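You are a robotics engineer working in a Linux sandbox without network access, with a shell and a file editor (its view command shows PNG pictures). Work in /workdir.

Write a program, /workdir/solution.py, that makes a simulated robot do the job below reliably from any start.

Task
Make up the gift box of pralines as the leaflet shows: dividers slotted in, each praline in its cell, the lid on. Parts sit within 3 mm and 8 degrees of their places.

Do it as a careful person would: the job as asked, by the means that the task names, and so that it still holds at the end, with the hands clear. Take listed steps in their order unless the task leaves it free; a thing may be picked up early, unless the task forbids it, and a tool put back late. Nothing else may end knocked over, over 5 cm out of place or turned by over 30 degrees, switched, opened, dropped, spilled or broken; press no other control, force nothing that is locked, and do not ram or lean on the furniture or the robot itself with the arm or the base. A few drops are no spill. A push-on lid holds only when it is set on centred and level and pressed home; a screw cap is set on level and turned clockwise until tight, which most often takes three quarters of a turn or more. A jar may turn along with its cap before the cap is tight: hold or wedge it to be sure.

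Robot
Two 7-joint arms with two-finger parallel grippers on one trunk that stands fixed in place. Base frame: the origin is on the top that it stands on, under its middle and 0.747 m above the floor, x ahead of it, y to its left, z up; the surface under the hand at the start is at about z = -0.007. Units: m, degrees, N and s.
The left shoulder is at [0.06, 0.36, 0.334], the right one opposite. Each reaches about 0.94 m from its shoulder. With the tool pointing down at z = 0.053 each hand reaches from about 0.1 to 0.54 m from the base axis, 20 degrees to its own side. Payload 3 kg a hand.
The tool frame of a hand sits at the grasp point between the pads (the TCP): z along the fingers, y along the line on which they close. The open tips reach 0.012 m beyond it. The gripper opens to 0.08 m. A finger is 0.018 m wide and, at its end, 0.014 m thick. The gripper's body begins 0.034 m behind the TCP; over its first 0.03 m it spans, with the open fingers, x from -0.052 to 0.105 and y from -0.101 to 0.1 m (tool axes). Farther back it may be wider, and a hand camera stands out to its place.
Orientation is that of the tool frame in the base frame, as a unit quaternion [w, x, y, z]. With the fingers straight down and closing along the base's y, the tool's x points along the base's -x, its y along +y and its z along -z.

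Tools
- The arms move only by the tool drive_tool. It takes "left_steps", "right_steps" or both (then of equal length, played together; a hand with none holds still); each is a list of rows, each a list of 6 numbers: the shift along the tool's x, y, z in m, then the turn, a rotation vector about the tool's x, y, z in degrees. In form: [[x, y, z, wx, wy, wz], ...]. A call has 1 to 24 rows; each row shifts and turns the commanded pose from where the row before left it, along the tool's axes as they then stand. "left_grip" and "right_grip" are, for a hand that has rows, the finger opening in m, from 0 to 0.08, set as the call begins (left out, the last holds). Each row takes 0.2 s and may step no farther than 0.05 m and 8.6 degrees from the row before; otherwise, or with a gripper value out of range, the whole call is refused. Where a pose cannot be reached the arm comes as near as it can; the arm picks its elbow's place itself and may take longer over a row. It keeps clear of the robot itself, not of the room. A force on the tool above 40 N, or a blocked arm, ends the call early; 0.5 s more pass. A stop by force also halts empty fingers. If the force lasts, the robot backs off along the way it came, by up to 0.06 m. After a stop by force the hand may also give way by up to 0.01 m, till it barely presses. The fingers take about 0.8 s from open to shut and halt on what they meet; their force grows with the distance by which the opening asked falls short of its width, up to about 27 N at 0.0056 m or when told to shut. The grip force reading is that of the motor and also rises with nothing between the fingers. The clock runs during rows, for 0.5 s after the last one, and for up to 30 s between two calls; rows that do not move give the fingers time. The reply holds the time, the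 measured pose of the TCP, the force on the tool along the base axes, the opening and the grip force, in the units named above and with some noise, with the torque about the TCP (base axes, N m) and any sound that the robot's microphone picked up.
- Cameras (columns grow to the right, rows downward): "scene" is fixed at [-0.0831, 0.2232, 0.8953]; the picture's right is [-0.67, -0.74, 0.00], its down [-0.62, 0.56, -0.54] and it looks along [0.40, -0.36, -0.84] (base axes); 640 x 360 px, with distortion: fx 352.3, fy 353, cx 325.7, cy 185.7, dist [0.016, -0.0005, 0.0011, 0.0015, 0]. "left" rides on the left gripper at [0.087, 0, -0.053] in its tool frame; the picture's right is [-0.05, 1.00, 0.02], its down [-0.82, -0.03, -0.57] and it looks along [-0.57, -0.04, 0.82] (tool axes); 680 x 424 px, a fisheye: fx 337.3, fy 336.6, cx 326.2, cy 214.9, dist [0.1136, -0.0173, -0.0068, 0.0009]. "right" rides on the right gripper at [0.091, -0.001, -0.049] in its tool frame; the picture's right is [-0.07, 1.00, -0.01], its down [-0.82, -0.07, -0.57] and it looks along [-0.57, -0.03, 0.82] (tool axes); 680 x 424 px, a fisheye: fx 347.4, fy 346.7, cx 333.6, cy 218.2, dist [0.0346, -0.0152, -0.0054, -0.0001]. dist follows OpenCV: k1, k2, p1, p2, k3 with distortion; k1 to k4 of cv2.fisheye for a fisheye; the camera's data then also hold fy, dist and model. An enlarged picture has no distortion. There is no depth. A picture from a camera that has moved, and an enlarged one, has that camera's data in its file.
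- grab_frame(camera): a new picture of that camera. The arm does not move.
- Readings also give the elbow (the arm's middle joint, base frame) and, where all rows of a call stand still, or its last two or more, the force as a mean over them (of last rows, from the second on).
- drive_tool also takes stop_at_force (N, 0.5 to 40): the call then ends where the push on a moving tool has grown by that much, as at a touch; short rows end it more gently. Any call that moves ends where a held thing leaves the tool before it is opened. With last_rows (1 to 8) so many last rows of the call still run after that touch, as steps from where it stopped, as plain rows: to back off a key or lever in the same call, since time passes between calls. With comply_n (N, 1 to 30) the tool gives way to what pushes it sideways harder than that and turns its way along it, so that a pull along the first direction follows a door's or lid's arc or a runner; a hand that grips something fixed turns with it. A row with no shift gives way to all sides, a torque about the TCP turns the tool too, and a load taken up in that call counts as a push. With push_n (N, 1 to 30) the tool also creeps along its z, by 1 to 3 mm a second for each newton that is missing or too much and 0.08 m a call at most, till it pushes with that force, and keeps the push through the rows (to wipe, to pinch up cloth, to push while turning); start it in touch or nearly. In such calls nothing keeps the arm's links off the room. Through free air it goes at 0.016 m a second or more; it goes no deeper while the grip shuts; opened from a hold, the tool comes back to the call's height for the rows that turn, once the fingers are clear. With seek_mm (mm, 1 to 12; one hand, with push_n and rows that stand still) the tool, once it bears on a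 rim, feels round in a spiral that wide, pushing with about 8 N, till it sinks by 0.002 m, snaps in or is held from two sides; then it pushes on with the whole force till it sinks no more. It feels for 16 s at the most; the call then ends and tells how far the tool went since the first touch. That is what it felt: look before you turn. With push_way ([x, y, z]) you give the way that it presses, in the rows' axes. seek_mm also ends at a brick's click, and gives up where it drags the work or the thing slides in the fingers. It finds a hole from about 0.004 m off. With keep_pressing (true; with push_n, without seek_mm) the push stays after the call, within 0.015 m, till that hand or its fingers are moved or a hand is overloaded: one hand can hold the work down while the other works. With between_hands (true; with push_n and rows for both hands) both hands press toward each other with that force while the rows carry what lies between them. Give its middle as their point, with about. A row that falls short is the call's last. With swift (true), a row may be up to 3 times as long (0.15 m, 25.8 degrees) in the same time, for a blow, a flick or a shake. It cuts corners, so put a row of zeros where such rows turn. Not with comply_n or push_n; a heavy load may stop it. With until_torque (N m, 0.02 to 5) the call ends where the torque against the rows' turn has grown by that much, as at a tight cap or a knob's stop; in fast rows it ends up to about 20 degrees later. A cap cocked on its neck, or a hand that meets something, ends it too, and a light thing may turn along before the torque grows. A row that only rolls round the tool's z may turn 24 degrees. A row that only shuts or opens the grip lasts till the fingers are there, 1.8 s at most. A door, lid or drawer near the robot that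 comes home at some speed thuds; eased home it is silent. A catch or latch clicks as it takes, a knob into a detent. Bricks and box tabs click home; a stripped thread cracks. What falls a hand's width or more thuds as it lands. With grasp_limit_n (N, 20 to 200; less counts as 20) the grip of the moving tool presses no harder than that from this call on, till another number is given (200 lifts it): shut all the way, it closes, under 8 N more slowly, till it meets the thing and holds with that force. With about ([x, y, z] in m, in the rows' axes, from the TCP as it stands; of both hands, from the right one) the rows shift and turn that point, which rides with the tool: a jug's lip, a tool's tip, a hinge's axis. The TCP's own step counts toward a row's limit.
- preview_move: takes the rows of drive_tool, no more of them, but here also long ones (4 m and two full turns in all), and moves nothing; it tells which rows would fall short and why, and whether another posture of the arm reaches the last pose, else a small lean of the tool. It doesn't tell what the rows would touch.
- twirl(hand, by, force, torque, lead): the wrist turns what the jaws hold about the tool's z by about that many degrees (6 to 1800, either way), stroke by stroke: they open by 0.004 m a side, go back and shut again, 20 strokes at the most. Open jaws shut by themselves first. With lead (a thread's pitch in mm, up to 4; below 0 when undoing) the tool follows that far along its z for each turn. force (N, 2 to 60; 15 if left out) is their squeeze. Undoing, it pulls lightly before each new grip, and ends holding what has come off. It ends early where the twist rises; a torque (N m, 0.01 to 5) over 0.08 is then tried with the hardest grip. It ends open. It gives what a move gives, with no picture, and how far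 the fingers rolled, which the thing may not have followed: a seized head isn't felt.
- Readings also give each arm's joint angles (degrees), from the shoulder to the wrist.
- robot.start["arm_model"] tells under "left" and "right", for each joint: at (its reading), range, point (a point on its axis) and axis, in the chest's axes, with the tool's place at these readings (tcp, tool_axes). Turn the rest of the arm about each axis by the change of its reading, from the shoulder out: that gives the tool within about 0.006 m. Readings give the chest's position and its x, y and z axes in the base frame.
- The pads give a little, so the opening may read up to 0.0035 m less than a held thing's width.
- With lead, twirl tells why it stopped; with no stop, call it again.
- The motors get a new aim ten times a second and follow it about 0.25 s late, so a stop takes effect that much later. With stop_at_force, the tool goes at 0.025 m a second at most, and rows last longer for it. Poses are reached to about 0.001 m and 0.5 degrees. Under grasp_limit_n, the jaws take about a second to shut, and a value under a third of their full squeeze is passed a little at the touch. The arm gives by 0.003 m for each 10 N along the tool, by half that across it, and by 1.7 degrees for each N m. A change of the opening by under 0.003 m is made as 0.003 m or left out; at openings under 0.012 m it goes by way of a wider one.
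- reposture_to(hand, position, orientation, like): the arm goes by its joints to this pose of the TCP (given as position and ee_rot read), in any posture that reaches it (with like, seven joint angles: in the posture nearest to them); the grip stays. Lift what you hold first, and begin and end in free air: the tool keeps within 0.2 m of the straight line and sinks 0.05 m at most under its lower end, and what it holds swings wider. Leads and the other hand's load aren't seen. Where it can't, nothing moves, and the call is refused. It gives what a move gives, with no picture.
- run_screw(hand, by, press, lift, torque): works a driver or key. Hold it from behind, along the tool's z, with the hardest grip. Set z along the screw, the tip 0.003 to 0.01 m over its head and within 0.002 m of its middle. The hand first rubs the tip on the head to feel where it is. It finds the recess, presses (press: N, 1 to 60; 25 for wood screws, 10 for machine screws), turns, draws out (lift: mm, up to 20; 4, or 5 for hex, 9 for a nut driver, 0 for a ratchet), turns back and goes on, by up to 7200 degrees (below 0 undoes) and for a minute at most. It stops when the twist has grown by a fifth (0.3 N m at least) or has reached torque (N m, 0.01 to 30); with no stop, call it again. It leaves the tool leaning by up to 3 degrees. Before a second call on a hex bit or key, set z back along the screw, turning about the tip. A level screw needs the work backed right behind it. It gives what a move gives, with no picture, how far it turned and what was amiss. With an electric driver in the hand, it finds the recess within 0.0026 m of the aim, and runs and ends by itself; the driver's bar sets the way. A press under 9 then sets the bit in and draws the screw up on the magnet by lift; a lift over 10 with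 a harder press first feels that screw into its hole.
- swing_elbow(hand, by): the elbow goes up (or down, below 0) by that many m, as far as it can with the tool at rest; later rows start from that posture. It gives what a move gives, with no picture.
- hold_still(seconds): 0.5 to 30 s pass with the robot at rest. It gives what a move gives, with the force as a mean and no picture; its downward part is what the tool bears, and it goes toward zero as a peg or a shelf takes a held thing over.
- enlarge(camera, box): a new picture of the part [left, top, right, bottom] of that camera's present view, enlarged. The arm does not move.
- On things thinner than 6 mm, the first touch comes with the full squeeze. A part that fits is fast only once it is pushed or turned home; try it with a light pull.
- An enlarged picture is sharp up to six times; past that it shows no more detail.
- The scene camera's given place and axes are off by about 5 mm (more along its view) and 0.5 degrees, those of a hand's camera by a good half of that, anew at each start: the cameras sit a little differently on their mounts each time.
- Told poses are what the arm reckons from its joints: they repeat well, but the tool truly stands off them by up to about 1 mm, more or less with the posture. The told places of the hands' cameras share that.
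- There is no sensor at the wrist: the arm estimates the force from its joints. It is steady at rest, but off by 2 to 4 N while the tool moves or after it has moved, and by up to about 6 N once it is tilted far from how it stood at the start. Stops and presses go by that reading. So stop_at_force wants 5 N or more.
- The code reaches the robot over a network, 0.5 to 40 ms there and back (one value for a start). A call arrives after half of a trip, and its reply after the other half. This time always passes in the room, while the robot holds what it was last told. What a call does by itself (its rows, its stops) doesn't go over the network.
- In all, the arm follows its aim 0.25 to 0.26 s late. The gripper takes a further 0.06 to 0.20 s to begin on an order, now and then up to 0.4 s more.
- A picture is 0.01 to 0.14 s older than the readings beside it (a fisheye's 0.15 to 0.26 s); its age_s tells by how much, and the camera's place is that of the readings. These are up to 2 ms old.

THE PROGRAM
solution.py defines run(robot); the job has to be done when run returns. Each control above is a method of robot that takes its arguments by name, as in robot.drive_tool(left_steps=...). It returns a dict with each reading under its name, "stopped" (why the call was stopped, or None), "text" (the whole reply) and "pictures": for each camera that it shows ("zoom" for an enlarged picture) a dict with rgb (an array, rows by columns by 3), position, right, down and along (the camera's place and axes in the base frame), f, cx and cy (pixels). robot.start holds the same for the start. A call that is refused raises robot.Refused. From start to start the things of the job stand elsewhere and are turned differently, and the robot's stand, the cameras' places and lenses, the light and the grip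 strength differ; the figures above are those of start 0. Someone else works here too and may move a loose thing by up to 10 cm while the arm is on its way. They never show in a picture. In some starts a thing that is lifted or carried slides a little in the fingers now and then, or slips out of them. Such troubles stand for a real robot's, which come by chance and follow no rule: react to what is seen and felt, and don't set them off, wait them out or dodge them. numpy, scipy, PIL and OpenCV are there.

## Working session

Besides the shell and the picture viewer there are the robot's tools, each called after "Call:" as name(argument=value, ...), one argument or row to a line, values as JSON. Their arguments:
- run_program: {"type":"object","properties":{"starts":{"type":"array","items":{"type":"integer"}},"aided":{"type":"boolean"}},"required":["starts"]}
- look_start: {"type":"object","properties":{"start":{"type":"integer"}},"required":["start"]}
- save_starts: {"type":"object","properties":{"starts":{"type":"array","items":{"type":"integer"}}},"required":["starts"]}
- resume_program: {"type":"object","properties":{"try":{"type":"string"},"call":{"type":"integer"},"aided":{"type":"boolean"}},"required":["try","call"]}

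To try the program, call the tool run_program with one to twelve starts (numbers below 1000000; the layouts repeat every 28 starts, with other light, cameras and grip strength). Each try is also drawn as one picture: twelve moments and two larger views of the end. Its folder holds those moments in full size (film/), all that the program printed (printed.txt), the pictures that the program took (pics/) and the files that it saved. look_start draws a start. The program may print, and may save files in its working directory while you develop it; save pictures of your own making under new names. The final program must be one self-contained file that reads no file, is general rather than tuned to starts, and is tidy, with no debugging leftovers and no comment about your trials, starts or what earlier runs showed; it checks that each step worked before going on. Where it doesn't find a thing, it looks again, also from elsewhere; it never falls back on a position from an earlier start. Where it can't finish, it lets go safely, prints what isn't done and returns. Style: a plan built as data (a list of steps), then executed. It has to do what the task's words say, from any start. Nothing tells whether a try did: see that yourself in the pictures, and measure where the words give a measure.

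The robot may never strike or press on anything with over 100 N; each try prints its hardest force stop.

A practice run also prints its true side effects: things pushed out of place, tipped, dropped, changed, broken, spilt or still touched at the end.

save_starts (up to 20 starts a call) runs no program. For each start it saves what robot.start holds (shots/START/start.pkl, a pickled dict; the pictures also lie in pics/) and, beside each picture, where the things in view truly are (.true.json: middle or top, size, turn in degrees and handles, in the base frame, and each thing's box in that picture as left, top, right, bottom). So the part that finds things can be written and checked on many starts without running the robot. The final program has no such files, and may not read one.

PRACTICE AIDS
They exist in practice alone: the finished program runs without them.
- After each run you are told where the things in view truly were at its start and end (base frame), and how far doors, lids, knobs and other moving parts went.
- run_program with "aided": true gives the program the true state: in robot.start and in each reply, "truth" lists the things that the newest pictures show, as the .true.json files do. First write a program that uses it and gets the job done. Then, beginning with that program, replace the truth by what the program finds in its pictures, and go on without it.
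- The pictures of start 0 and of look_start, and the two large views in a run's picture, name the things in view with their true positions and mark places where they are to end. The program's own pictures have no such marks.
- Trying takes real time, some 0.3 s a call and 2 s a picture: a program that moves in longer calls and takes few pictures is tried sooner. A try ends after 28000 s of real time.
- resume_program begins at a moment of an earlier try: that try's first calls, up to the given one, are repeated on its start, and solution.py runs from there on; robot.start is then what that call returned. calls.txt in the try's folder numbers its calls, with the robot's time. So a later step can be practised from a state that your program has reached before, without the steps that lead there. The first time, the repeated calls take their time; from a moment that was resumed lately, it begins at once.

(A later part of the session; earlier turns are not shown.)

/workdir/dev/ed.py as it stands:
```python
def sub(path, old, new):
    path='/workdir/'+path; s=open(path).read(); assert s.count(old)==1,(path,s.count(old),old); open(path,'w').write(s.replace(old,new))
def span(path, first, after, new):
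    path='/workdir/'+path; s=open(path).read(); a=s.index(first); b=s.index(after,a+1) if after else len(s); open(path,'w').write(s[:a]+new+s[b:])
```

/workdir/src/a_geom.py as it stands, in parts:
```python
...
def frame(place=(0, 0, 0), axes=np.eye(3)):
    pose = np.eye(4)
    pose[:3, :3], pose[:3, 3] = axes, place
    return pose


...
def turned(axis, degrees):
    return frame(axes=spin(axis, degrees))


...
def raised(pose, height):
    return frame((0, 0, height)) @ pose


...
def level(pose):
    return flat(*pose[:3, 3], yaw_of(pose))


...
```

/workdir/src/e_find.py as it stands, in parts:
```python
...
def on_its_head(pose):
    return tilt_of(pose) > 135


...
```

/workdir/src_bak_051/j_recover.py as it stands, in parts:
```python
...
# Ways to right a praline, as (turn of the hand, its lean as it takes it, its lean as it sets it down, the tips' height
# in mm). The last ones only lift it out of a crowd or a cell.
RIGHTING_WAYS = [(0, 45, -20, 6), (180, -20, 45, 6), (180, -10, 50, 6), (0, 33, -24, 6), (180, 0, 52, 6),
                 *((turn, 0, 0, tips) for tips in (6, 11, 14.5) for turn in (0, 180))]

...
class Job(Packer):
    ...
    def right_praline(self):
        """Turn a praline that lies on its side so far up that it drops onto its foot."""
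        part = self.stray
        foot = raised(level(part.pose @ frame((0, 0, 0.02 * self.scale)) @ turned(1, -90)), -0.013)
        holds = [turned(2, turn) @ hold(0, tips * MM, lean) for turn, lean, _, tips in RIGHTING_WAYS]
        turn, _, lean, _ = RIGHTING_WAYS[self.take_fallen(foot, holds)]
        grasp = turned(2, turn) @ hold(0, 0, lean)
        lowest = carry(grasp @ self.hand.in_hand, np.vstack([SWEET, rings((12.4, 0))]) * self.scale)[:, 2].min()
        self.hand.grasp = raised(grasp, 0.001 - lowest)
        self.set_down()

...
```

```bash
cd /workdir; cat src/i_job.py
```

```text
# ---------------------------------------------------------------- keeping track of the work

HIGH, RISE = 0.38, 0.045
REST = np.array([-35.0, -25, 0, 140, 0, 65, -35])
FULL_BOX = block(127, 47, 0, 31)
AHEAD, LEFT, RIGHT = (0.35, 0.08), (0.38, 0.36), (0.3, -0.25)
LOOKOUTS = (AHEAD, LEFT, RIGHT, (0.55, 0.2), (0.45, -0.4), (0.3, 0.55), (0.25, -0.5), (0.55, -0.1))


class Part:
    def __init__(self, name, pose, scale):
        self.name, self.kind, self.pose, self.body = name, KINDS[name], pose, KINDS[name].body * scale


class Bench:
    """The two hands, and where the things were last seen."""

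    def __init__(self, robot):
        self.hands = [Hand(robot, side) for side in ("left", "right")]
        self.hand = self.hands[0]
        self.table, self.scale, self.tray, self.box_lost = 0.0, 1.0, RIGHT, False
        self.box = self.rack = self.leaflet = self.stray = None
        self.loose, self.racked, self.done = [], dict.fromkeys(range(len(RACK_SEATS))), []

    def sized(self, pose):
        return frame(pose[:3, 3] * self.scale, pose[:3, :3])

    def seat(self, item):
        return self.sized(flat(*item.seat))

    def other(self, hand):
        return self.hands[hand is self.hands[0]]

    def things(self, but=None):
        """The box and the parts in and round it, but for one, as (pose, blocks)."""
        parts = [(part.pose, part.name) for part in self.loose if part is not but]
        parts += [(self.box @ self.seat(item), item.name) for item in self.done]
        things = [(pose, np.array([KINDS[name].body] + [BOW] * (name == "lid"))) for pose, name in parts]
        return [(pose, blocks * self.scale) for pose, blocks in [(self.box, BOX_SIDES), *things] if pose is not None]

    def room(self, hand, beside=None):
        """What an arm has to keep clear of; the other arm is at rest by the time it works, unless its posture is given."""
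        things = [(pose, [body * self.scale]) for pose, body in ((self.box, block(131, 51, 0, 17.5)), (self.rack, BOARD)) if pose is not None]
        if self.leaflet is not None:
            things.append((self.leaflet.pose @ LEAFLET_FACE, [LEAFLET * self.leaflet.scale * [1.02, 1.02, 35]]))
        if beside is None:
            beside = self.other(hand).posture if hand is self.hand else REST
        return Room(hand.side, beside, self.table, things + self.things(), hand.balked)

    def take_up(self, hand):
        """Work with this hand from now on; the other one goes out of the way."""
        if hand is not self.hand:
            self.hand.travel(REST, self.room(self.hand))
            self.hand = hand
        if hand.mount is hand.told_mount and hand.held is None:
            hand.calibrate()

    def handiest(self, hand, poses, rise, bias=0, beside=None):
        """The awkwardness, the posture and the number of the pose that a hand gets over most easily; bias favours the first poses."""
        room, best = self.room(hand, beside), (np.inf, None, None)
        for k, pose in enumerate(poses):
            if bias * k > best[0]:
                break
            q, cost = room.stances(pose, rise)
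            cost += bias * k + length(q - hand.posture) / 100
            if cost.min(initial=np.inf) < best[0]:
                best = cost.min(), q[cost.argmin()], k
        return best

    def go_over(self, poses, rise, bias=0):
        """Bring the hand over one of the poses, and tell its number."""
        for _ in range(4):
            _, posture, k = self.handiest(self.hand, poses, rise, bias)
            if posture is not None and self.hand.travel(posture, self.room(self.hand)):
                return k
        raise Setback(f"the {self.hand.side} hand does not get over the place")

    def send_over(self, poses, rise, bias=0):
        """The same, with whichever empty hand does it more easily."""
        costs = [np.inf if hand.held else self.handiest(hand, poses, rise, bias)[0] + (hand is not self.hand) for hand in self.hands]
        if min(costs) == np.inf:
            raise Setback("no hand gets over the place")
        self.take_up(self.hands[np.argmin(costs)])
        return self.go_over(poses, rise, bias)

    def view(self, place, distance, yaws=range(-90, 91, 30), leans=(-3, -15)):
        """A picture of a place, as a rule from nearly straight above it."""
        cameras = [flat(*place[:2], self.table, yaw) @ DOWN @ turned(1, lean) @ turned(2, 90) @ frame((0, 0.15 * distance, -distance))
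                   for yaw in yaws for lean in leans]
        self.send_over(cameras @ inverse(self.hand.mount), 0)
        self.hand.grip(0.08)
        shot = self.hand.look()
        if self.leaflet is not None:
            shot.screens.append((self.leaflet.pose @ LEAFLET_FACE, [LEAFLET * self.leaflet.scale]))
        return shot

    def views(self, places, distances=()):
        """Pictures, from high up unless distances are given: first of the given places, then all over the table."""
        for place, distance in zip(itertools.chain(places, LOOKOUTS), itertools.chain(distances, itertools.repeat(0.45))):
            try:
                yield self.view(place, distance), place
            except Setback as setback:
                print(f"A view was left out: {setback}.")

    def on_table(self, fit):
        return flat(*fit.pose[:2, 3], self.table, yaw_of(fit.pose))

    def survey(self):
        for hand in self.hands:
            with contextlib.suppress(Setback):
                hand.move(raised(hand.pose, max(HIGH - hand.pose[2, 3], 0)))
        self.take_up(self.other(self.hand))
        fits = []
        for y in (-0.17, -0.35, 0.02):
            fits.append(find_leaflet(self.view((0.56, y), 0.58, (0,), (-28, -33)), self.table - 0.005))
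            if is_good(fits[-1], 0.53):
                break
        self.leaflet = best_of(fits)
        self.find_box()
        self.find_dividers()
        self.find_lid()
        self.find_pralines()

    def find_box(self):
        """Find the box; the first time, two views of it also give the things' scale and the table's height."""
        for shot, place in self.views([] if self.box is None else [self.box[:2, 3]]):
            fit = find_flat(shot, BOX_STENCIL, box_outline, 0.012, self.table, self.scale, place, 0.25)
            if not is_good(fit, 0.35):
                continue
            heights, guesses = [], [fit.pose @ frame((k * CELL, 0, 0)) for k in (0, 1, -1)]
            fit = best_of(track([shot], box_outline, guess, fit.scale, [4, 4, 4, 0.3, 0.3, 2, 0.02]) for guess in guesses)
            for distance in (0.45, 0.22)[self.box is not None:]:
                shot = self.view(fit.pose[:2, 3], distance)
                shot = self.hand.look_closer(shot, carry(fit.pose, corners_of(FLANGE) * fit.scale))
                fit = track([shot], box_shape, level(fit.pose), fit.scale, [4, 4, 10, 0.4, 0.4, 1, 0])
                heights.append((shot.eye[2], (shot.eye[2] - fit.pose[2, 3]) / fit.scale))
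            if not is_good(fit, 0.45):
                continue
            if self.box is None:
                self.scale, self.table = np.polyfit(*np.transpose(heights)[::-1], 1)
            about_face = self.box is not None and self.box[:3, 0] @ fit.pose[:3, 0] < 0
            self.box, self.box_lost = self.on_table(fit) @ turned(2, 180 * about_face), False
            return
        raise Setback("the box was not found")

    def seek(self, name, place, finder, mark):
        """The level pose of the first find that passes a mark; failing that, of the best in all views if it comes near it."""
        fits = []
        for shot, middle in self.views([place]):
            fit = finder(shot, middle)
            fits += [fit] * int(is_good(fit, 0.7 * mark))
            if is_good(fit, mark):
                break
        if not fits:
            raise Setback(f"the {name} was not found")
        return self.on_table(best_of(fits))

    def find_dividers(self):
        seats, known = list(self.racked), self.rack

        def finder(shot, place):
            scope = (place, 0.3, range(0, 360, 4)) if known is None else (known[:2, 3], 0.12, yaw_of(known) + np.arange(-32, 33, 4))
            return find_flat(shot, rack_stencil(seats), rack_shape(seats), 0.014, self.table, self.scale, *scope)

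        self.rack = self.seek("rack", LEFT if known is None else known[:2, 3], finder, 0.45)
        self.racked = {k: Part("short divider" if k else "long divider", self.rack @ self.sized(RACK_SEATS[k]), self.scale) for k in seats}
        self.loose = [part for part in self.loose if "divider" not in part.name] + list(self.racked.values())

    def note_rack(self, pose):
        self.rack = level(pose)
        for k, divider in self.racked.items():
            divider.pose = level(pose @ self.sized(RACK_SEATS[k]))

    def find_lid(self):
        def finder(shot, place):
            shot.screens.append((self.box, [FULL_BOX * self.scale]))
            return find_flat(shot, LID_STENCIL, lid_shape, 0.03, self.table, self.scale, place, 0.33)

        pose = self.seek("lid", next((part.pose[:2, 3] for part in self.loose if part.name == "lid"), LEFT), finder, 0.7)
        self.loose = [part for part in self.loose if part.name != "lid"] + [Part("lid", pose, self.scale)]

    def find_pralines(self):
        """Look for the pralines that are left, but for a stray one: round the tray and, failing any, all over the table."""
        flavours = [item.name for item in PRALINES if item not in self.done]
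        others = [part for part in self.loose if part.name not in FLAVOURS or part is self.stray]
        screens, sightings = [(self.box, [FULL_BOX * self.scale])], []
        if self.stray:
            flavours.remove(self.stray.name)
            screens.append((self.stray.pose, [1.1 * self.stray.body]))
        places = (np.add(self.tray, shift) for shift in ((0, 0), (-0.03, 0.03), (0.05, -0.05), (0.05, 0.05)))
        for count, (shot, place) in enumerate(self.views(places, (0.45, 0.3, 0.3, 0.3))):
            shot.screens += screens
            sightings += sight_pralines(shot, self.table + TRAY_FLOOR, self.scale, place, 0.75 * (shot.eye[2] - self.table))
            found = deal_flavours(sightings, flavours)
            self.loose = others + [Part(name, pose, self.scale) for name, pose, _ in found]
            self.tray = np.median([pose[:2, 3] for _, pose, _ in found] or [self.tray], 0)
            sure = sum(sureness > 0.52 for _, _, sureness in found)
            if count > 0 and sure == len(flavours) or count > 2 and sure:
                return

    def strike_off(self, part):
        self.loose = [other for other in self.loose if other is not part]
        self.racked = {k: divider for k, divider in self.racked.items() if divider is not part}


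# ---------------------------------------------------------------- taking a part and putting it in

ALONG_PADS = np.array([1, 0, 1, 0, 1, 0])
LEANS = (0, 12, -10, 22, -18, 32, 42, -26, 50)


def hold(along, tips, lean):
    """The tool's pose in the frame of a part that it holds across its length, with the finger tips at a height."""
    tool = DOWN @ turned(1, lean) @ frame((0, 0, -6 * MM))
    lowest = carry(tool, np.array([[7.5, 0, 12.4], [-7.5, 0, 12.4]]) * MM)[:, 2].min()
    return frame((along, 0, tips - lowest)) @ tool


class Packer(Bench):
    def __init__(self, robot):
        super().__init__(robot)
        self.drawn, self.attempt = set(), 0

    def shows(self, fit, mark):
        """Whether a fit shows a thing where it is expected; as the light may be poor, the mark sinks from attempt to attempt."""
        return fit.score > mark * (1 - 0.05 * self.attempt)

    def holds(self, kind, lean):
        return [hold(along * MM * self.scale, kind.tips * MM * self.scale, lean) for along in kind.holds]

    def finger_room(self, part, tool, others):
        """How far the open fingers stay from the pralines round a part."""
        middles = [pose[:3, 3] + [0, 0, 0.02] for pose in others if apart(pose, part.pose)[0] > 0.015]
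        local = np.abs(carry(inverse(tool), np.reshape(middles, (-1, 3))))
        beyond = np.abs(local[:, :2] - [0, part.kind.gape * self.scale / 2 + 0.007]) - [0.009, 0.007]
        return length(np.maximum(beyond, 0)).min(initial=1) - 0.013 * self.scale

    def fingers_fit(self, part, tool):
        """Whether the open fingers round a stray part stay clear of the rack, the box and the other parts."""
        fingers = np.mgrid[-1:1:7j, -1:1:17j, 0:1:2j].T * [0.009, part.kind.gape * self.scale / 2 + 0.014, 0.01]
        rack = (self.rack, np.array([BOARD - [0, 0, 3 * MM], *POSTS]) * self.scale)
        return Room(self.hand.side, REST, self.table, [rack, *self.things(part)]).clearance(carry(tool, fingers)).min() > 0.001

    def choose(self, item):
        """The handiest way to put an item in: the part, the hand, its pose in the part's frame and its posture."""
        kind, seat = KINDS[item.name], self.box @ self.seat(item)
        parts = [self.stray] if self.stray else [part for part in self.loose if part.name == item.name]
        if not parts:
            raise Setback(f"no {item.name} is at hand")
        pralines = [part.pose for part in self.loose if part.name in FLAVOURS]
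        pralines += [self.box @ self.seat(done) for done in self.done if done.name in FLAVOURS]
        best_lean = 14 if item.name == "short divider" else 0
        options = sorted(((abs(lean - best_lean) / 12 + 0.4 * k + 0.5 * (hand is not self.hand), hand, grasp) for hand in self.hands
                          for lean in LEANS for k, grasp in enumerate(self.holds(kind, lean))), key=lambda option: option[0])
        least, best = np.inf, None
        for penalty, hand, grasp in options:
            if penalty + 1.5 > least:
                break
            room = self.room(hand)
            ends, end_cost = map(np.concatenate, zip(*(room.stances(seat @ turned(2, kind.turns[0] + turn) @ grasp, RISE) for turn in kind.seat_turns)))
            if penalty + end_cost.min(initial=np.inf) + 1.5 >= least:
                continue
            for part, turn in itertools.product(parts, kind.turns):
                tool = part.pose @ turned(2, turn) @ grasp
                crowding = max(0.007 - self.finger_room(part, tool, pralines), 0) / 0.002
                crowding += 2 * (part is self.stray and not self.fingers_fit(part, tool))
                q, cost = room.stances(tool, RISE)
                cost += penalty + crowding ** 2 + length(q - hand.posture) / 250 + (end_cost + length(q[:, None] - ends) / 120).min(1)
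                if cost.min(initial=np.inf) < least:
                    least, best = cost.min(), (part, hand, turned(2, turn) @ grasp, q[cost.argmin()])
        if best is None:
            raise Setback(f"no hand reaches both a {item.name} and its place")
        return best

    def awkwardness(self, pose):
        """How awkward it is, at best, to hold a short divider at a pose."""
        kind, rooms = KINDS["short divider"], [Room(hand.side, REST, self.table, []) for hand in self.hands]
        return min(abs(lean) / 12 + room.stances(pose @ turned(2, turn) @ grasp, RISE)[1].min(initial=30)
                   for lean in LEANS for grasp in self.holds(kind, lean) for turn in kind.turns for room in rooms)

    def make_room(self, name, carrier, seats):
        """Where the rack or the box stands too near the robot, draw it away, once, by the divider held in it."""
        def cost(shift):
            return max(self.awkwardness(carrier @ frame((shift, 0, 0)) @ self.sized(seat)) for seat in seats) + 60 * abs(shift)

        shift = 0 if name in self.drawn or not seats or cost(0) < 2.4 else min((0, 0.025, -0.025, 0.04, -0.04), key=cost)
        if shift:
            self.drawn.add(name)
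            self.hand.move(frame(shift * carrier[:3, 0]) @ self.hand.aim, pace=0.003, stop_at_force=10)
        return carrier @ frame((shift, 0, 0))

    def draw_tray(self):
        """Where a praline stands too near the robot, draw the tray away, once, with the finger tips on a bare spot of it."""
        spots = np.array([part.pose[:3, 3] for part in self.loose if part.name in FLAVOURS and part is not self.stray])

        def room(shift):
            return (length(spots[:, None] + shift - FIXED_BALLS[:, :3]) - FIXED_BALLS[:, 3]).min()

        if "tray" in self.drawn or len(spots) < 4 or room(0) > (0.05 if self.hand.balked else 0.034):
            return
        self.drawn.add("tray")
        clearance, fingers = self.room(self.hand).clearance, np.mgrid[-1:1:3j, -1:1:9j, 0:1:1j].T * [0.009, 0.03, 0]
        tools = sorted((flat(*np.mean(pair, 0), yaw) @ hold(0, 0, 0) for pair in itertools.combinations(spots, 2) for yaw in range(0, 360, 30)),
                       key=lambda tool: 0.1 * length(tool[:3, 3] - spots.mean(0)) - min(clearance(carry(tool, fingers)).min(), 0.015))[:12]
        tool = tools[self.send_over(tools, RISE, 0.3)]
        self.hand.grip(0)
        self.hand.move(raised(tool, -0.004), pace=0.004, stop_at_force=6)
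        self.hand.move(raised(self.hand.aim, -0.005), frame(max(rings((30, -5)), key=room)) @ self.hand.aim, pace=0.003, stop_at_force=30)
        self.hand.move(raised(self.hand.aim, RISE))
        self.find_pralines()

    def see_part(self, shot, part):
        """Bring a loose part's pose up to date."""
        if part in self.racked.values():
            fit = track([shot], rack_shape(list(self.racked)), self.rack, self.scale, [3, 3, 1, 0.3, 0.3, 1, 0])
            if self.shows(fit, 0.38):
                return self.note_rack(fit.pose)
        else:
            fit = track([shot], part.kind.shape, part.pose, self.scale, [3, 3, 1.7, 0.3, 0.3, part.name not in FLAVOURS, 0], self.things(part))
            if self.shows(fit, 0.43):
                part.pose = level(fit.pose) if tilt_of(fit.pose) < 4 else fit.pose
                return
        raise Setback(f"the {part.name} is not where it was")

    def see_held(self, shot, lengthwise, margin):
        """Measure how the part lies in the hand: lengthwise it may be off by so many mm; a slide has to fit better by the margin."""
        hand = self.hand
        pivot = level(hand.grasp)
        shape = moved(hand.held.kind.shape, frame(inverse(pivot)[:3, 3] / self.scale, pivot[:3, :3].T))
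        hand.in_hand = nudge(step_of(hand.in_hand @ hand.grasp) * ALONG_PADS) @ inverse(hand.grasp)
        slacks, least = [[lengthwise, 0.3, 0.7, 0.1, 0.4, 0.2, 0], [lengthwise, 0.3, 2.5, 0.1, 4, 0.2, 0]], 0.4
        if hand.held.name in FLAVOURS:
            slacks = [[0.1, 0.3, 1.5, 0.1, 1, 0, 0]]
        for fit in [track([shot], shape, shot.tool @ hand.in_hand @ pivot, self.scale, slack) for slack in slacks]:
            if fit.score > least:
                hand.in_hand, least = inverse(shot.tool) @ fit.pose @ inverse(pivot), fit.score + margin

    def see_box(self, shot, *screens):
        """Until the box is full, its short dividers help to place it lengthwise."""
        full = all(item in self.done for item in PRALINES)
        shape = divided_box_shape([item.seat for item in self.done if item.name == "short divider" and not full])
        fit = track([shot], shape, self.box, self.scale, [2, 2, 1, 0.3, 0.3, 1, 0], [*self.things()[1:], *screens])
        self.box_lost = not self.shows(fit, np.interp(shot.eye[2] - self.table, (0.1, 0.22), (0.5, 0.34)))
        if self.box_lost:
            raise Setback("the box is not where it was")
        self.box = level(fit.pose)
        return fit.pose

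    def close_on(self, part, grasp, *other_widths):
        hand = self.hand
        if part.name in FLAVOURS:
            hand.pinch(part.kind.width * self.scale)
        else:
            hand.grip(0)
        if not hand.is_holding():
            self.stray = part
            raise Setback(f"the fingers missed the {part.name}")
        self.strike_off(part)
        hand.held, hand.grasp, hand.in_hand = part, grasp, inverse(hand.pose) @ part.pose
        if all(abs(hand.opening - width) > 0.001 + 0.2 * width for width in (part.kind.width, *other_widths)):
            self.let_go()
            raise Setback(f"the {part.name} lay askew between the fingers")

    def lift(self):
        self.hand.move(raised(self.hand.aim, RISE), pace=0.01)
        if not self.hand.is_holding():
            raise Setback(f"the {self.hand.held.name} did not come up with the hand")

    def pick(self, item):
        if item.name in FLAVOURS and not self.stray:
            self.draw_tray()
        part, hand, grasp, posture = self.choose(item)
        self.take_up(hand)
        hand.grip(part.kind.gape * self.scale)
        if not hand.travel(posture, self.room(hand)):
            self.go_over([part.pose @ grasp], RISE)
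        for rise in (RISE, 0.02):
            hand.move(raised(part.pose @ grasp, rise))
            self.see_part(hand.look(), part)
        hand.move(part.pose @ grasp, pace=0.005, stop_at_force=7)
        if apart(hand.pose, part.pose @ grasp)[0] > 0.003:
            raise Setback(f"the fingers met something over the {part.name}")
        from_rack, turn = part in self.racked.values(), turned(2, yaw_of(grasp) - part.kind.turns[0] - 180)
        part.pose = part.pose @ turn
        self.close_on(part, inverse(turn) @ grasp)
        if from_rack and part.name == "short divider":
            self.note_rack(self.make_room("rack", self.rack, [RACK_SEATS[k] for k in (1, 5) if k in self.racked]))
        self.lift()
        self.see_held(hand.look(), 1, 0.12)

    def way_in(self, part):
        """A part's poses in its seat's frame as it goes in.

        A divider's near end goes in first, up to the wall; then it is levelled and sunk with a wiggle.
        """
        rim = (RIM - FLOOR) * self.scale
        if part.name == "lid":
            return [frame((0, 0, height)) for height in (rim + 0.006, -0.001)]
        if part.name in FLAVOURS:
            return [frame((0.0012, 0, height)) for height in (rim + 0.006, 0.0018)]
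        heel, up = frame((part.body[0, 0], 0, 0)), 7 if part.name == "short divider" else 3.5
        wiggle = [(1 - t, np.cos(4 * np.pi * t), 1.4 * np.sin(4 * np.pi * t)) for t in np.linspace(0, 1, 17)]
        return [frame((x * MM, y * MM, height)) @ heel @ turned(1, -lean) @ inverse(heel) for x, y, height, lean in (
            (2.2, 0, rim + 0.005, up), (2.2, 0, rim - 0.005, up), (2, 0, rim - 0.005, up), (-1, 0, rim - 0.005, up),
            (-1.3, 0, rim - 0.005, 0.75 * up), *((0.9 * rest - 2.2, y, rim - 0.005, 0.72 * up * rest ** 0.6) for rest, _, y in wiggle),
            *((-1 - 1.2 * x, y, rest * (rim - 0.004) - 0.001, 0) for rest, x, y in wiggle), (-1, 0, -0.001, 0))]

    def put_in(self, seat, *doubts):
        """Line the held part up by eye and lower it into its seat; tell how far short of it it ends.

        The second, nearer look at the box is left out where it would only graze it.
        """
        hand, part = self.hand, self.hand.held
        box, way = self.box, self.way_in(part)
        for pose, grazing in ((frame((0, 0, RISE)), 0), (way[0], 0.065)):
            hand.move(box @ seat @ pose @ inverse(hand.in_hand), pace=0.01)
            shot = hand.look()
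            self.see_held(shot, *doubts)
            if shot.eye[2] > self.table + grazing:
                box = self.see_box(shot, (shot.tool @ hand.in_hand, [part.body]))
        tools = box @ seat @ way @ inverse(hand.in_hand)
        hand.move(*tools, pace=0.002, stop_at_force=13 if "divider" in part.name else 7)
        if part.name == "lid" and hand.pose[2, 3] - tools[-1][2, 3] < 0.01:
            hand.move(raised(tools[-1], -0.008), pace=0.001, stop_at_force=20)
        if not hand.is_holding():
            raise Setback(f"the {part.name} slipped out")
        return (inverse(box @ seat) @ hand.pose @ hand.in_hand)[2, 3]

    def let_go(self):
        """Open the hand and draw it up; until it is seen in its seat, the part counts as stray."""
        hand = self.hand
        if hand.held is not None:
            self.stray, hand.held = hand.held, None
            self.stray.pose = hand.pose @ hand.in_hand
            self.loose.append(self.stray)
        hand.grip(hand.opening + 0.01)
        hand.move(raised(hand.aim, RISE), pace=0.01)

    def place(self, item):
        hand, part = self.hand, self.hand.held
        seats = [self.seat(item) @ turned(2, turn) for turn in part.kind.seat_turns]
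        seat = seats[self.go_over(self.box @ seats @ inverse(hand.in_hand), RISE)]
        shortfalls = (self.put_in(seat @ flat(0, side * 0.9 * MM, 0, side * 0.45), *doubts)
                      for side, *doubts in ((0, 0.1, 0.12), (1, 0.1, 0.04), (-1, 1, 0.04)))
        if all(shortfall > (0.006 if item.name in FLAVOURS else 0.004) for shortfall in shortfalls):
            raise Setback(f"the {part.name} did not go down into its place")
        if item.name == "long divider":
            self.box = self.make_room("box", self.box, [flat(x * CELL, 0, FLOOR, 90) for x in (-2.5, 2.5)])
        self.let_go()

    def check(self, item):
        """See whether the part that was let go sits in its seat, or a little off it."""
        part, seat = self.stray, self.seat(item)
        shot = self.hand.look() if item.name in FLAVOURS else self.view(carry(self.box @ seat, (0, 0.09, 0)), 0.22)
        box, screens = (self.box, []) if item.name == "lid" else (self.see_box(shot), self.things(part))
        fit = track([shot], part.kind.shape, box @ seat, self.scale, part.kind.slack, screens)
        off = (carry(inverse(box @ seat) @ fit.pose, corners_of(part.body)) - corners_of(part.body)) / MM
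        seated = np.less((length(off[:, :2]).max(), off[:, 2].max()), np.add(part.kind.play, min(0.2 * self.attempt, 1.2))).all()
        if not self.shows(fit, 0.4) or not (seated or item.name in FLAVOURS):
            raise Setback(f"the {part.name} does not sit in its place")
        part.pose = level(fit.pose)
        if seated:
            self.strike_off(part)
            self.stray = None
            self.done.append(item)
        return seated
```

```bash
cd /workdir; cat src/j_recover.py
```

```text
# ---------------------------------------------------------------- making up for setbacks

# Ways to hold a divider, as (share of the distance to its end, lean); the first leave most room for the other hand.
END_WAYS = [(-1, -17), (1, 40), (-1, -8), (-1, 0), (1, 25), *itertools.product((1, -0.7, 0.7, -0.35, 0.35, 0), (0, 22))]
# Ways to right a praline, as (turn of the hand, its lean as it takes it, its lean as it sets it down, the tips' height
# in mm). The last ones only lift it out from beside the robot, a crowd or a cell.
RIGHTING_WAYS = [(0, 45, -20, 6), (180, -20, 45, 6), (180, -10, 50, 6), (0, 33, -24, 6), (180, 0, 52, 6),
                 *((turn, lean, lean, tips) for lean, tips in ((0, 6), (25, 6), (50, 6), (0, 11), (0, 14.5)) for turn in (0, 180))]


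def end_holds(part, tips, ways):
    end = min(part.body[1, 0] - 0.007, 0.09)
    return [turned(2, turn) @ hold(share * end, tips, lean) for share, lean in ways for turn in (0, 180)]


class Job(Packer):
    def __init__(self, robot):
        super().__init__(robot)
        self.second_looks = 0

    def bare_spots(self, part):
        """Level poses on the open table that leave room round a part and lie near the box, the best first."""
        spots = np.array([flat(x, y, self.table, yaw) for x in np.arange(0.26, 0.53, 0.02)
                          for y in np.arange(-0.44, 0.45, 0.02) for yaw in range(0, 360, 20) if np.hypot(x, y) < 0.57])
        lines = spots[:, None, :3, 3] + np.linspace(*part.body[:, :1], 9) * spots[:, None, :3, 0]
        berths = [(other.pose, [TRAY_BERTH]) for other in self.loose if other.name in FLAVOURS] + [(self.leaflet.pose, [LEAFLET_BERTH])]
        room = np.min([room.clearance(lines) for room in (self.room(self.hand), Room(self.hand.side, REST, self.table, berths))], (0, 2))
        reach = length(spots[:, :3, 3] - SHOULDER * MIRROR[self.hand.side])
        cost = 0.05 * length(spots[:, :2, 3] - [0.38, self.box[1, 3]]) + np.maximum(reach - 0.7, 0) - np.minimum(room - part.body[1, 1], 0.05)
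        return spots[np.argsort(cost)[np.arange(100) + np.arange(100) ** 2 // 20]]

    def come_down(self, tool, part):
        """Go down to a pose over the table, and on to a touch unless the part is frail."""
        self.hand.move(raised(tool, 0.025))
        self.hand.move(raised(tool, 0 if part.name in FLAVOURS else -0.004), pace=0.004, stop_at_force=6)

    def set_down(self):
        """Stand what the hand holds on the open table. A divider first settles between loose fingers."""
        hand = self.hand
        tools = self.bare_spots(hand.held) @ hand.grasp
        self.come_down(tools[self.go_over(tools, RISE, 0.1)], hand.held)
        if hand.opening < 0.005:
            hand.grip(hand.opening + 0.0035)
            hand.grip(0)
        self.let_go()

    def masked(self, shot, margin=1.5):
        """Take account of the known things in a picture; as they look like a divider, one is not even sought in front of them."""
        nearer = 0.5 * ("divider" in self.stray.name)
        for pose, blocks in [(self.rack, BOARD_SIDES * self.scale), *self.things(self.stray)] * (self.stray.name != "lid"):
            blocks = np.sort(blocks, 1) + [[-margin * MM], [margin * MM]]
            shot.screens.append((pose, blocks + nearer * (carry(inverse(pose), shot.eye) - blocks)))
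        return shot

    def find_stray(self, item):
        """Look for the stray part, however it lies, first where it was last; then measure it from three sides."""
        part = self.stray
        middle = frame(part.body.mean(0))
        margin, least_share, least_merit = (4, 0.55, 0.37) if "divider" in part.name else (1.5, 0, 0.4 if part.name == "lid" else 0.47)
        guesses = [raised(part.pose, min(self.table + 0.008 - part.pose[2, 3], 0)) @ middle, self.box @ self.seat(item) @ middle]
        for shot, place in self.views([part.pose[:2, 3]], itertools.repeat(0.35)):
            fit = find_fallen(self.masked(shot, margin), part, guesses, self.table, self.scale, place)
            if merit_of(fit) < 0.8 * least_merit:
                continue
            shots, corners = [], carry(fit.pose @ inverse(middle), corners_of(part.body))
            for side in (0, 1, -1):
                with contextlib.suppress(Setback):
                    shot = self.view(carry(level(fit.pose), (0, 0.09 * side, 0)), 0.24) if side else shot
                    shots.append(self.masked(self.hand.look_closer(shot, corners, 110)))
            fit = measure_fallen(shots, part, fit.pose, self.scale)
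            if fit.share > least_share and merit_of(fit) * min(colour_match(shot, part, fit.pose) + 0.2, 1) > least_merit:
                part.pose = right_way_round(shots, part, fit) @ inverse(middle)
                self.strike_off(part)
                self.loose.append(part)
                if part.name in FLAVOURS and any(other.name in FLAVOURS and 0 < apart(other.pose, part.pose)[0] < 0.08 for other in self.loose):
                    self.find_pralines()
                return part.pose
        self.strike_off(part)
        self.stray = part if part.name == "lid" else None
        raise Setback(f"the {part.name} was not found again")

    def take_fallen(self, foot, holds):
        """Take the stray part in the first handy hold that leaves room for the fingers, else in a last one; tell its number."""
        part = self.stray
        roomy = [k for k, grasp in enumerate(holds) if self.fingers_fit(part, foot @ grasp)]
        if not roomy and part.name == "short divider" and self.racked and apart(foot, self.rack)[0] < 0.13:
            self.strike_off(part)
            self.stray = None
            raise Setback("the short divider lies too near others in the rack, and is left till last")
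        roomy = roomy or [-2, -1]
        while roomy:
            k = roomy[self.send_over([foot @ holds[k] for k in roomy], RISE, 0.6)]
            self.hand.grip(part.kind.gape * self.scale)
            self.come_down(foot @ holds[k], part)
            blocked = apart(self.hand.pose, foot @ holds[k])[0] > 0.004
            if roomy := [j for j in roomy if blocked and apart(holds[j], holds[k])[0] > 0.016]:
                self.hand.move(raised(self.hand.aim, RISE))
        self.close_on(part, holds[k], part.kind.body[1, 2])
        self.hand.in_hand = inverse(foot @ holds[k]) @ part.pose
        self.lift()
        return k

    def hand_over(self):
        """Hold a divider upright by its edges, for the other hand to take it by its faces, if it can get there."""
        giver, taker, part = self.hand, self.other(self.hand), self.hand.held
        holds, options = end_holds(part, 4 * MM, END_WAYS[:2]), []
        for place in itertools.product((0.3, 0.42), (-0.1, 0.1), (0.22, 0.34), range(0, 360, 30)):
            cost, posture, _ = self.handiest(giver, [flat(*place) @ inverse(giver.in_hand)], 0)
            if posture is not None:
                options.append((cost + self.handiest(taker, flat(*place) @ holds, RISE, beside=posture)[0], posture))
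        if not any(cost < 18 and giver.travel(posture, self.room(giver)) for cost, posture in sorted(options, key=lambda option: option[0])[:4]):
            return
        meeting, self.hand = giver.pose @ giver.in_hand, taker
        taker.grip(0.026)
        grasp = holds[self.go_over(meeting @ holds, RISE)]
        taker.move(raised(meeting @ grasp, 0.025), meeting @ grasp, pace=0.005)
        part.pose = meeting
        self.close_on(part, grasp)
        giver.held = None
        giver.grip(0.03)
        giver.move(giver.aim @ frame((0, 0, -RISE)), pace=0.01)
        giver.travel(REST, self.room(giver, taker.posture))

    def right_divider(self):
        part = self.stray
        ridge = unrolled(part.pose @ frame(part.body.mean(0)))
        lie = inverse(ridge) @ part.pose
        foot = ridge @ frame((0, 0, carry(lie, corners_of(part.body))[:, 2].min()))
        part.pose = ridge @ turned(0, -90 * np.sign(lie[1, 2])) @ frame(-part.body.mean(0))
        self.take_fallen(foot, end_holds(part, 0, END_WAYS))
        if self.hand.opening > 0.011:
            self.hand_over()
        elif lie[2, 2] < 0:
            self.hand.grasp = turned(0, 18) @ self.hand.grasp
        self.set_down()

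    def right_praline(self):
        """Turn a fallen praline so far that it drops from its head onto its side, or from its side onto its foot."""
        part = self.stray
        waist = frame((0, 0, (0.012 if on_its_head(part.pose) else 0.02) * self.scale))
        foot = raised(level(part.pose @ waist @ turned(1, -90)), -0.013)
        holds = [turned(2, turn) @ hold(0, tips * MM, lean) for turn, lean, _, tips in RIGHTING_WAYS]
        turn, _, lean, _ = RIGHTING_WAYS[self.take_fallen(foot, holds)]
        grasp = turned(2, turn) @ hold(0, 0, lean)
        lowest = carry(grasp @ self.hand.in_hand, np.vstack([SWEET, rings((12.4, 0))]) * self.scale)[:, 2].min()
        self.hand.grasp = raised(grasp, 0.001 - lowest)
        self.set_down()

    def draw_back(self):
        self.hand.pause()
        with contextlib.suppress(Setback):
            if self.hand.held and self.hand.is_holding():
                self.hand.move(raised(self.hand.aim, np.clip(self.table + 0.09 - self.hand.aim[2, 3], 0, RISE)), pace=0.01)
            else:
                self.let_go()

    def empty_hands(self):
        for hand in self.hands:
            if hand.held:
                self.take_up(hand)
                self.set_down()

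    def find_anew(self, name):
        """Look for parts of a kind where they are kept; if there is none, one has gone astray."""
        if name == "lid":
            self.find_lid()
        elif name in FLAVOURS:
            self.find_pralines()
        elif self.racked:
            self.find_dividers()
        if all(part.name != name for part in self.loose):
            self.stray = Part(name, flat(*self.tray, self.table) if name in FLAVOURS else self.rack, self.scale)

    def recover(self, item):
        """After a setback, look anew at what an item needs, and right what has fallen over.

        At some attempts the part is also stood elsewhere, so as to get a new hold on it.
        """
        self.draw_back()
        holder = self.hand
        if holder.held and tilt_of(holder.held.pose) < 25 and (self.attempt % 2 or self.box_lost and self.attempt % 4):
            with contextlib.suppress(Setback):
                if self.box_lost:
                    self.find_box()
                return self.take_up(holder)
        elsewhere = "divider" in item.name and self.attempt % 3 == 0 and not holder.held
        self.empty_hands()
        if self.box_lost or self.stray and "divider" in item.name:
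            self.find_box()
        if self.stray is None:
            self.find_anew(item.name)
        for most_tilt in (-1 if elsewhere else 25, 25, 25, 25):
            if self.stray is None or tilt_of(self.find_stray(item)) < most_tilt or item.name == "lid":
                return
            (self.right_praline if item.name in FLAVOURS else self.right_divider)()
        raise Setback(f"the {item.name} does not stand up")

    def uncover(self, item):
        """Lay a stray lid aside if it lies over the box."""
        spots = carry(inverse(self.box) @ self.stray.pose, np.mgrid[-1:1:13j, -1:1:5j, 0:1:1j].T * LID[1])
        if (np.abs(spots) < LID[1])[..., :2].all(-1).any():
            self.pick(item)
            self.set_down()
        self.find_box()
        self.stray = None
        self.second_looks += 1

    def put(self, item, upset=False):
        """Put an item in its place. A lid that went astray may have jogged the pralines: then tell the steps to be taken anew."""
        for attempt in range(10):
            self.attempt = attempt
            try:
                if upset:
                    self.recover(item)
                if item.name == "lid" and self.stray and self.second_looks < 3:
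                    self.uncover(item)
                    return closing_steps()
                if not self.hand.held:
                    self.pick(item)
                self.place(item)
                if self.check(item):
                    return
                upset = False
            except Setback as setback:
                print(f"Setback with the {item.name}: {setback}.")
                upset = True
        raise Setback(f"the {item.name} could not be put in its place")

    def look_over(self, item):
        """See that a praline has not been jogged out of its place since it was put in, or put it back."""
        self.done.remove(item)
        self.stray = part = Part(item.name, self.box @ self.seat(item), self.scale)
        self.loose.append(part)
        self.attempt = 1
        try:
            self.send_over([part.pose @ turned(2, turn) @ self.holds(part.kind, lean)[0] for lean in LEANS for turn in part.kind.seat_turns], RISE, 0.2)
            if self.check(item):
                return
            upset = False
        except Setback:
            upset = True
        self.put(item, upset)


def run(robot):
    job, plan = Job(robot), make_plan()
    try:
        job.survey()
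        while plan:
            action, item = plan.pop(0)
            plan[:0] = getattr(job, action)(item) or []
    except Setback as setback:
        left = [item.name for action, item in make_plan() if action == "put" and item not in job.done]
        print(f"Stopped, as {setback}. Not done: {', '.join(left)}.")
        for ending in (job.draw_back, job.empty_hands, job.let_go):
            with contextlib.suppress(Setback):
                ending()
```

```bash
cd /workdir; cp -r src src_bak_059; cp src_bak_051/d_shapes.py src_bak_051/e_find.py src/; cd dev; python - <<'E'
from ed import *
sub('src/j_recover.py','The last ones only lift it out from beside the robot, a crowd or a cell.','The last ones only lift it out of a crowd or a cell.')
sub('src/j_recover.py','*((turn, lean, lean, tips) for lean, tips in ((0, 6), (25, 6), (50, 6), (0, 11), (0, 14.5)) for turn in (0, 180))]','*((turn, 0, 0, tips) for tips in (6, 11, 14.5) for turn in (0, 180))]')
sub('src/j_recover.py','''        """Turn a fallen praline so far that it drops from its head onto its side, or from its side onto its foot."""
        part = self.stray
        waist = frame((0, 0, (0.012 if on_its_head(part.pose) else 0.02) * self.scale))
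        foot = raised(level(part.pose @ waist @ turned(1, -90)), -0.013)
''','''        """Turn a praline that lies on its side so far up that it drops onto its foot."""
        part = self.stray
        foot = raised(level(part.pose @ frame((0, 0, 0.02 * self.scale)) @ turned(1, -90)), -0.013)
''')
E
cd ..; diff -r src src_bak_051 | head -c 3000; cat src/g_hand.py; cat dev/t_p2.py
```

```text
diff -r src/i_job.py src_bak_051/i_job.py
110,111c110
<             with contextlib.suppress(Setback):
<                 hand.move(raised(hand.pose, max(HIGH - hand.pose[2, 3], 0)))
---
>             hand.move(raised(hand.pose, max(HIGH - hand.pose[2, 3], 0)))
238,243d236
<     def fingers_fit(self, part, tool):
<         """Whether the open fingers round a stray part stay clear of the rack, the box and the other parts."""
<         fingers = np.mgrid[-1:1:7j, -1:1:17j, 0:1:2j].T * [0.009, part.kind.gape * self.scale / 2 + 0.014, 0.01]
<         rack = (self.rack, np.array([BOARD - [0, 0, 3 * MM], *POSTS]) * self.scale)
<         return Room(self.hand.side, REST, self.table, [rack, *self.things(part)]).clearance(carry(tool, fingers)).min() > 0.001
< 
266d258
<                 crowding += 2 * (part is self.stray and not self.fingers_fit(part, tool))
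diff -r src/j_recover.py src_bak_051/j_recover.py
85c85,89
<         roomy = [k for k, grasp in enumerate(holds) if self.fingers_fit(part, foot @ grasp)]
---
>         gape = part.kind.gape * self.scale
>         fingers = np.mgrid[-1:1:7j, -1:1:17j, 0:1:2j].T * [0.009, gape / 2 + 0.014, 0.01]
>         rack = (self.rack, np.array([BOARD - [0, 0, 3 * MM], *POSTS]) * self.scale)
>         clearance = Room(self.hand.side, REST, self.table, [rack, *self.things(part)]).clearance
>         roomy = [k for k, grasp in enumerate(holds) if clearance(carry(foot @ grasp, fingers)).min() > 0.001]
93c97
<             self.hand.grip(part.kind.gape * self.scale)
---
>             self.hand.grip(gape)
180c184
<         if holder.held and tilt_of(holder.held.pose) < 25 and (self.attempt % 2 or self.box_lost and self.attempt % 4):
---
>         if holder.held and tilt_of(holder.held.pose) < 25 and (self.attempt % 2 or self.box_lost):
# ---------------------------------------------------------------- driving a hand

class Setback(Exception):
    """Something did not go as planned; the step is taken up again."""


class Hand:
    def __init__(self, robot, side):
        self.robot, self.side = robot, side
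        self.held = self.grasp = self.in_hand = None
        self.balked = []
        self.note(robot.start)
        self.aim = self.pose
        self.told_mount = self.mount = inverse(self.pose) @ told_camera(self.picture())

    def call(self, control, **arguments):
        try:
            return control(**arguments)
        except self.robot.Refused as refusal:
            raise Setback(f"a call was refused: {refusal}") from None

    def note(self, reply):
        w, x, y, z = reply[f"{self.side}_ee_rot"]
        self.pose = frame(reply[f"{self.side}_position"], Rotation.from_quat([x, y, z, w]).as_matrix())
        self.posture = np.array(reply[f"{self.side}_joint angles"], float)
        self.opening, self.squeeze = reply[f"{self.side}_opening"], reply[f"{self.side}_finger_force"]
        self.stopped, self.fell_short = reply["stopped"], any("out of reach" in reading for reading in reply)

    def drive(self, rows, grip=None, **options):
        if grip is not None:
            options[f"{self.side}_grip"] = float(np.clip(grip, 0, 0.08))
        self.note(self.call(self.robot.drive_tool, **{f"{self.side}_steps": np.asarray(rows, float).tolist()}, **options))

    def grip(self, opening):
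        self.drive(np.zeros((1, 6)), opening)
        if self.stopped:
            self.aim = self.pose

    def pause(self):
        self.note(self.robot.hold_still(seconds=0.5))

    def pinch(self, width):
        """Hold something frail lightly: close to just short of it and, unless the jaws came too near, shut by their smallest step."""
        for play in (0.95, 0.9, 0.85, 1.8, 0.8, 0.6, 0.35, 0.1):
            self.grip(width + play * MM)
            if self.squeeze < 0.7 and self.opening > width + (play - 0.35) * MM:
                self.grip(self.opening - 2.3 * MM)
                if self.squeeze > 1.3:
                    return
            self.grip(width + 8 * MM)

    def is_holding(self):
        return self.opening > 1.5 * MM and self.squeeze > 0.7

    def false_alarm(self):
        """A call may end on a light grip being reported lost, although it holds."""
        return "left the tool" in (self.stopped or "") and self.is_holding()

    def arrive(self, goal):
        """Rows go on from the commanded pose, which is known better than the measured one unless the arm fell short."""
        self.aim = self.pose if self.stopped or differ(self.pose, goal, 1.3 * MM, 0.7) else goal

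    def move(self, *goals, pace=0.02, patience=5, **options):
        """Go straight through poses, at most pace metres a row; with stop_at_force, a touch may end it."""
        poses = [self.aim]
        for start, goal in zip((self.aim, *goals), goals):
            step = step_of(inverse(start) @ goal)
            count = int(np.ceil(max(length(step[:3]), length(step[3:]) / 300, pace) / pace))
            poses += [start @ nudge(step * (k + 1) / count) for k in range(count)]
        rows = [step_of(inverse(a) @ b) for a, b in zip(poses, poses[1:] + poses[-1:])]
        for some in np.array_split(rows, -(-len(rows) // 24)):
            self.drive(some, **options)
            if self.stopped or self.fell_short:
                break
        self.arrive(goals[-1])
        if patience and self.false_alarm():
            reached = np.argmin([apart(self.pose, pose)[0] for pose in poses[:-1]])
            self.move(*poses[reached + 1:], pace=1.1 * pace, patience=patience - 1, **options)
        elif self.stopped:
            if "stop_at_force" not in options:
                raise Setback(self.stopped)
        elif self.fell_short and differ(self.pose, goals[-1], 0.004, 2.5):
            self.balked.append(self.posture)
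            raise Setback(f"the {self.side} hand did not get to its place")

    def reposture(self, q):
        """Go by the joints to a posture nearby, or by rows where that is refused."""
        pose = tool_pose(self.side, q)
        x, y, z, w = Rotation.from_matrix(pose[:3, :3]).as_quat().tolist()
        try:
            self.note(self.robot.reposture_to(hand=self.side, position=pose[:3, 3].tolist(), orientation=[w, x, y, z], like=q.tolist()))
            self.arrive(pose)
        except self.robot.Refused:
            self.move(*(tool_pose(self.side, between) for between in np.linspace(self.posture, q, 4)[1:]))

    def travel(self, goal, room):
        """Go to a posture; False if there is no way."""
        way = next((way for attempt in range(6) if (way := room.path(self.posture, goal, self.load(), attempt)) is not None), None)
        if way is None:
            self.balked.append(goal)
            return False
        for q in corners_on(way):
            for _ in range(6):
                self.reposture(q)
                if not self.false_alarm():
                    break
            if self.stopped or self.held and not self.is_holding():
                raise Setback(self.stopped or f"the {self.held.name} slipped out")
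        return True

    def load(self):
        """Balls that cover the fingers and what they hold, in the tool's frame."""
        balls = [(0, side * (self.opening / 2 + y), z, radius)
                 for side in (1, -1) for y, z, radius in ((0.007, 0.002, 0.011), (0.022, -0.02, 0.016))]
        if self.held is not None:
            radius = self.held.body[1, 2] / 2
            spans = [np.linspace(-half, half, 1 + int(half / 0.018)) for half in np.maximum(self.held.body[1, :2] - radius, 0)]
            balls += [(*carry(self.in_hand, (x, y, radius)), radius) for x, y in itertools.product(*spans)]
        return np.array(balls)

    def picture(self, window=None):
        if window is None:
            return self.robot.grab_frame(camera=self.side)["pictures"][self.side]
        return self.call(self.robot.enlarge, camera=self.side, box=window)["pictures"]["zoom"]

    def look(self, window=None):
        picture = self.picture(window)
        return Shot(picture, told_camera(picture) @ inverse(self.told_mount), self.mount, self.opening)

    def look_closer(self, shot, points, margin=12):
        """An enlarged picture of the part of the present view that shows the points."""
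        pixels = shot.pixels(points)
        middle, half = (pixels.max(0) + pixels.min(0)) / 2, np.ptp(pixels, axis=0) / 2 + margin
        size = np.array(shot.tones.shape[1::-1])
        low = np.clip(middle - half, 0, size - 40)
        return self.look([int(v) for v in (*low, *np.clip(middle + half, low + 40, size))])

    def calibrate(self):
        """Find where the camera truly sits from where it sees the finger pads."""
        self.grip(0.08)
        pads = pads_shape(self.opening)
        shot = self.look_closer(self.look(), carry(self.pose, pads(None)[:, :3]), 45)
        shot.screens = []
        fit = best_of(track([shot], pads, shot.tool, 1.0, [slack, slack, slack, 0.3, 0.3, 0.3, 0]) for slack in (3, 4, 6))
        if fit.score > 0.7:
            self.mount = inverse(fit.pose) @ shot.camera


"""t_p2.py RUN... : all pinch tries: asked, landed, shut-to, force"""
from lib import *
import re
rows=[]
for run in sorted(sum((glob.glob('runs/'+a+'*') for a in sys.argv[1:]),[])):
    L,P=load(run); b=[t for _,_,_,r in L for t in r.get('truth') or [] if t['name']=='long praline box']
    m=re.search(r'^scale (\S+)',open(run+'/dbg.txt').read(),re.M)
    if not m: continue
    w=24.9*float(m[1]); G=[]
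    for n,name,kw,r in L:
        s='left' if 'left_grip' in kw else 'right'
        G.append((n,s,kw[s+'_grip']*1e3,r[s+'_opening']*1e3,r[s+'_finger_force']) if s+'_grip' in kw and 'refused' not in r else None)
    for z,a,b,c in zip(G,G[1:],G[2:],G[3:]):
        if a and b and 0<a[2]-w<2:
            shut=b[2]<a[2]
            rows.append((int(run[5:8])*1000+int(run.split('start')[1])%1000,a[0],a[1]=='left',w,z[3] if z else np.nan,a[2],a[3],b[2] if shut else np.nan,b[3] if shut else np.nan,b[4] if shut else np.nan,shut and c is None))
A=np.array(rows,float); np.save('/tmp/p2.npy',A)
for k in np.unique(A[:,0]):
    a=A[A[:,0]==k]; ok=a[a[:,10]>0]; print(int(k),'w %.2f'%a[0,3],len(a),len(ok),' '.join('%.1f/%.1f'%(x[6]-x[3],x[9]) for x in ok[:13]))
```

```bash
cd /workdir; sed -n 85,125p src/d_shapes.py
```

```text
    ribbon = np.vstack([edges(band * [x, y, 1], x * y * RED, pitch=2 * MM) for x in (1, -1) for y in (1, -1)])
    return np.vstack([unhidden(eye, outline(eye, corners_of(LID), -0.6 * (YELLOW + BRIGHT)), [BOW]),
                      unhidden(eye, ribbon, [LID, BOW])])


def rings(*sizes):
    a = np.radians(np.arange(0, 360, 12))
    return np.vstack([np.column_stack([r * np.cos(a), r * np.sin(a), np.full_like(a, z)]) for r, z in sizes]) * MM


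# A flavour's tones against the white of the fingers, then its topping's brightness against the rest.
FLAVOURS = {"white": (0.04, 0.02, 0.12, -1.1), "dark": (-1.28, 0.15, 0.15, 1.05), "pistachio": (-0.32, -0.13, 0.52, -0.44),
            "cherry": (-1.17, 1.22, 0.6, -0.1), "orange": (-0.4, 0.5, 0.84, -0.78), "milk": (-0.79, 0.39, 0.44, 0.9)}
SWEET = rings((12.43, 10.3), (12.43, 20.2), (11.2, 22.4), (7.9, 24.3), (3.2, 25.5))
TOPPING = rings((2.75, 24.6), (3.6, 25.8), (2.75, 27), (0.6, 27.6))


def praline_shape(flavour=None):
    """The dark cup, the sweet and its topping; a light sweet also shows at the foot of the cup, a dark one looks slimmer."""
    light, topping = (0, ANY) if flavour is None else (FLAVOURS[flavour][0] > -1, np.sign(FLAVOURS[flavour][3]) * BRIGHT)
    cup, sweet = (points * (1 if light else [0.985, 0.985, 1]) for points in (rings((12.4, 2.65 if light else 0.8), (13.7, 10.4)), SWEET))

    def shape(eye):
        pieces = [unhidden(eye, outline(eye, cup, -BRIGHT), [block(9, 9, 11, 24)]), outline(eye, sweet, RED if flavour == "cherry" else ANY)]
        return np.vstack(pieces + [outline(eye, TOPPING, topping)[::2]] * (flavour != "cherry"))
    return shape


def tumbled_shape(flavour):
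    """A praline that lies anyhow, on any ground: its outlines, and the cup's rim where it crosses the sweet."""
    cup = rings((12.4, 0.8), (13.5, 10.4))
    rim = edges(rings((13.3, 10.4)), {"cherry": RED, "dark": -BRIGHT}.get(flavour, BRIGHT), True)

    def shape(eye):
        pieces = [unhidden(eye, outline(eye, cup, ANY), [block(11, 11, 11, 24)]),
                  unhidden(eye, outline(eye, SWEET, ANY), [block(13, 13, 0, 11)]),
                  rim[dot(unit(rim[:, :2]), unit(eye - rim[:, :3])[:, :2]) > 0.25]]
        return np.vstack(pieces + [outline(eye, TOPPING, ANY)[::2]] * bool(flavour != "cherry" and unit(eye)[2] > 0.7))
    return shape
```

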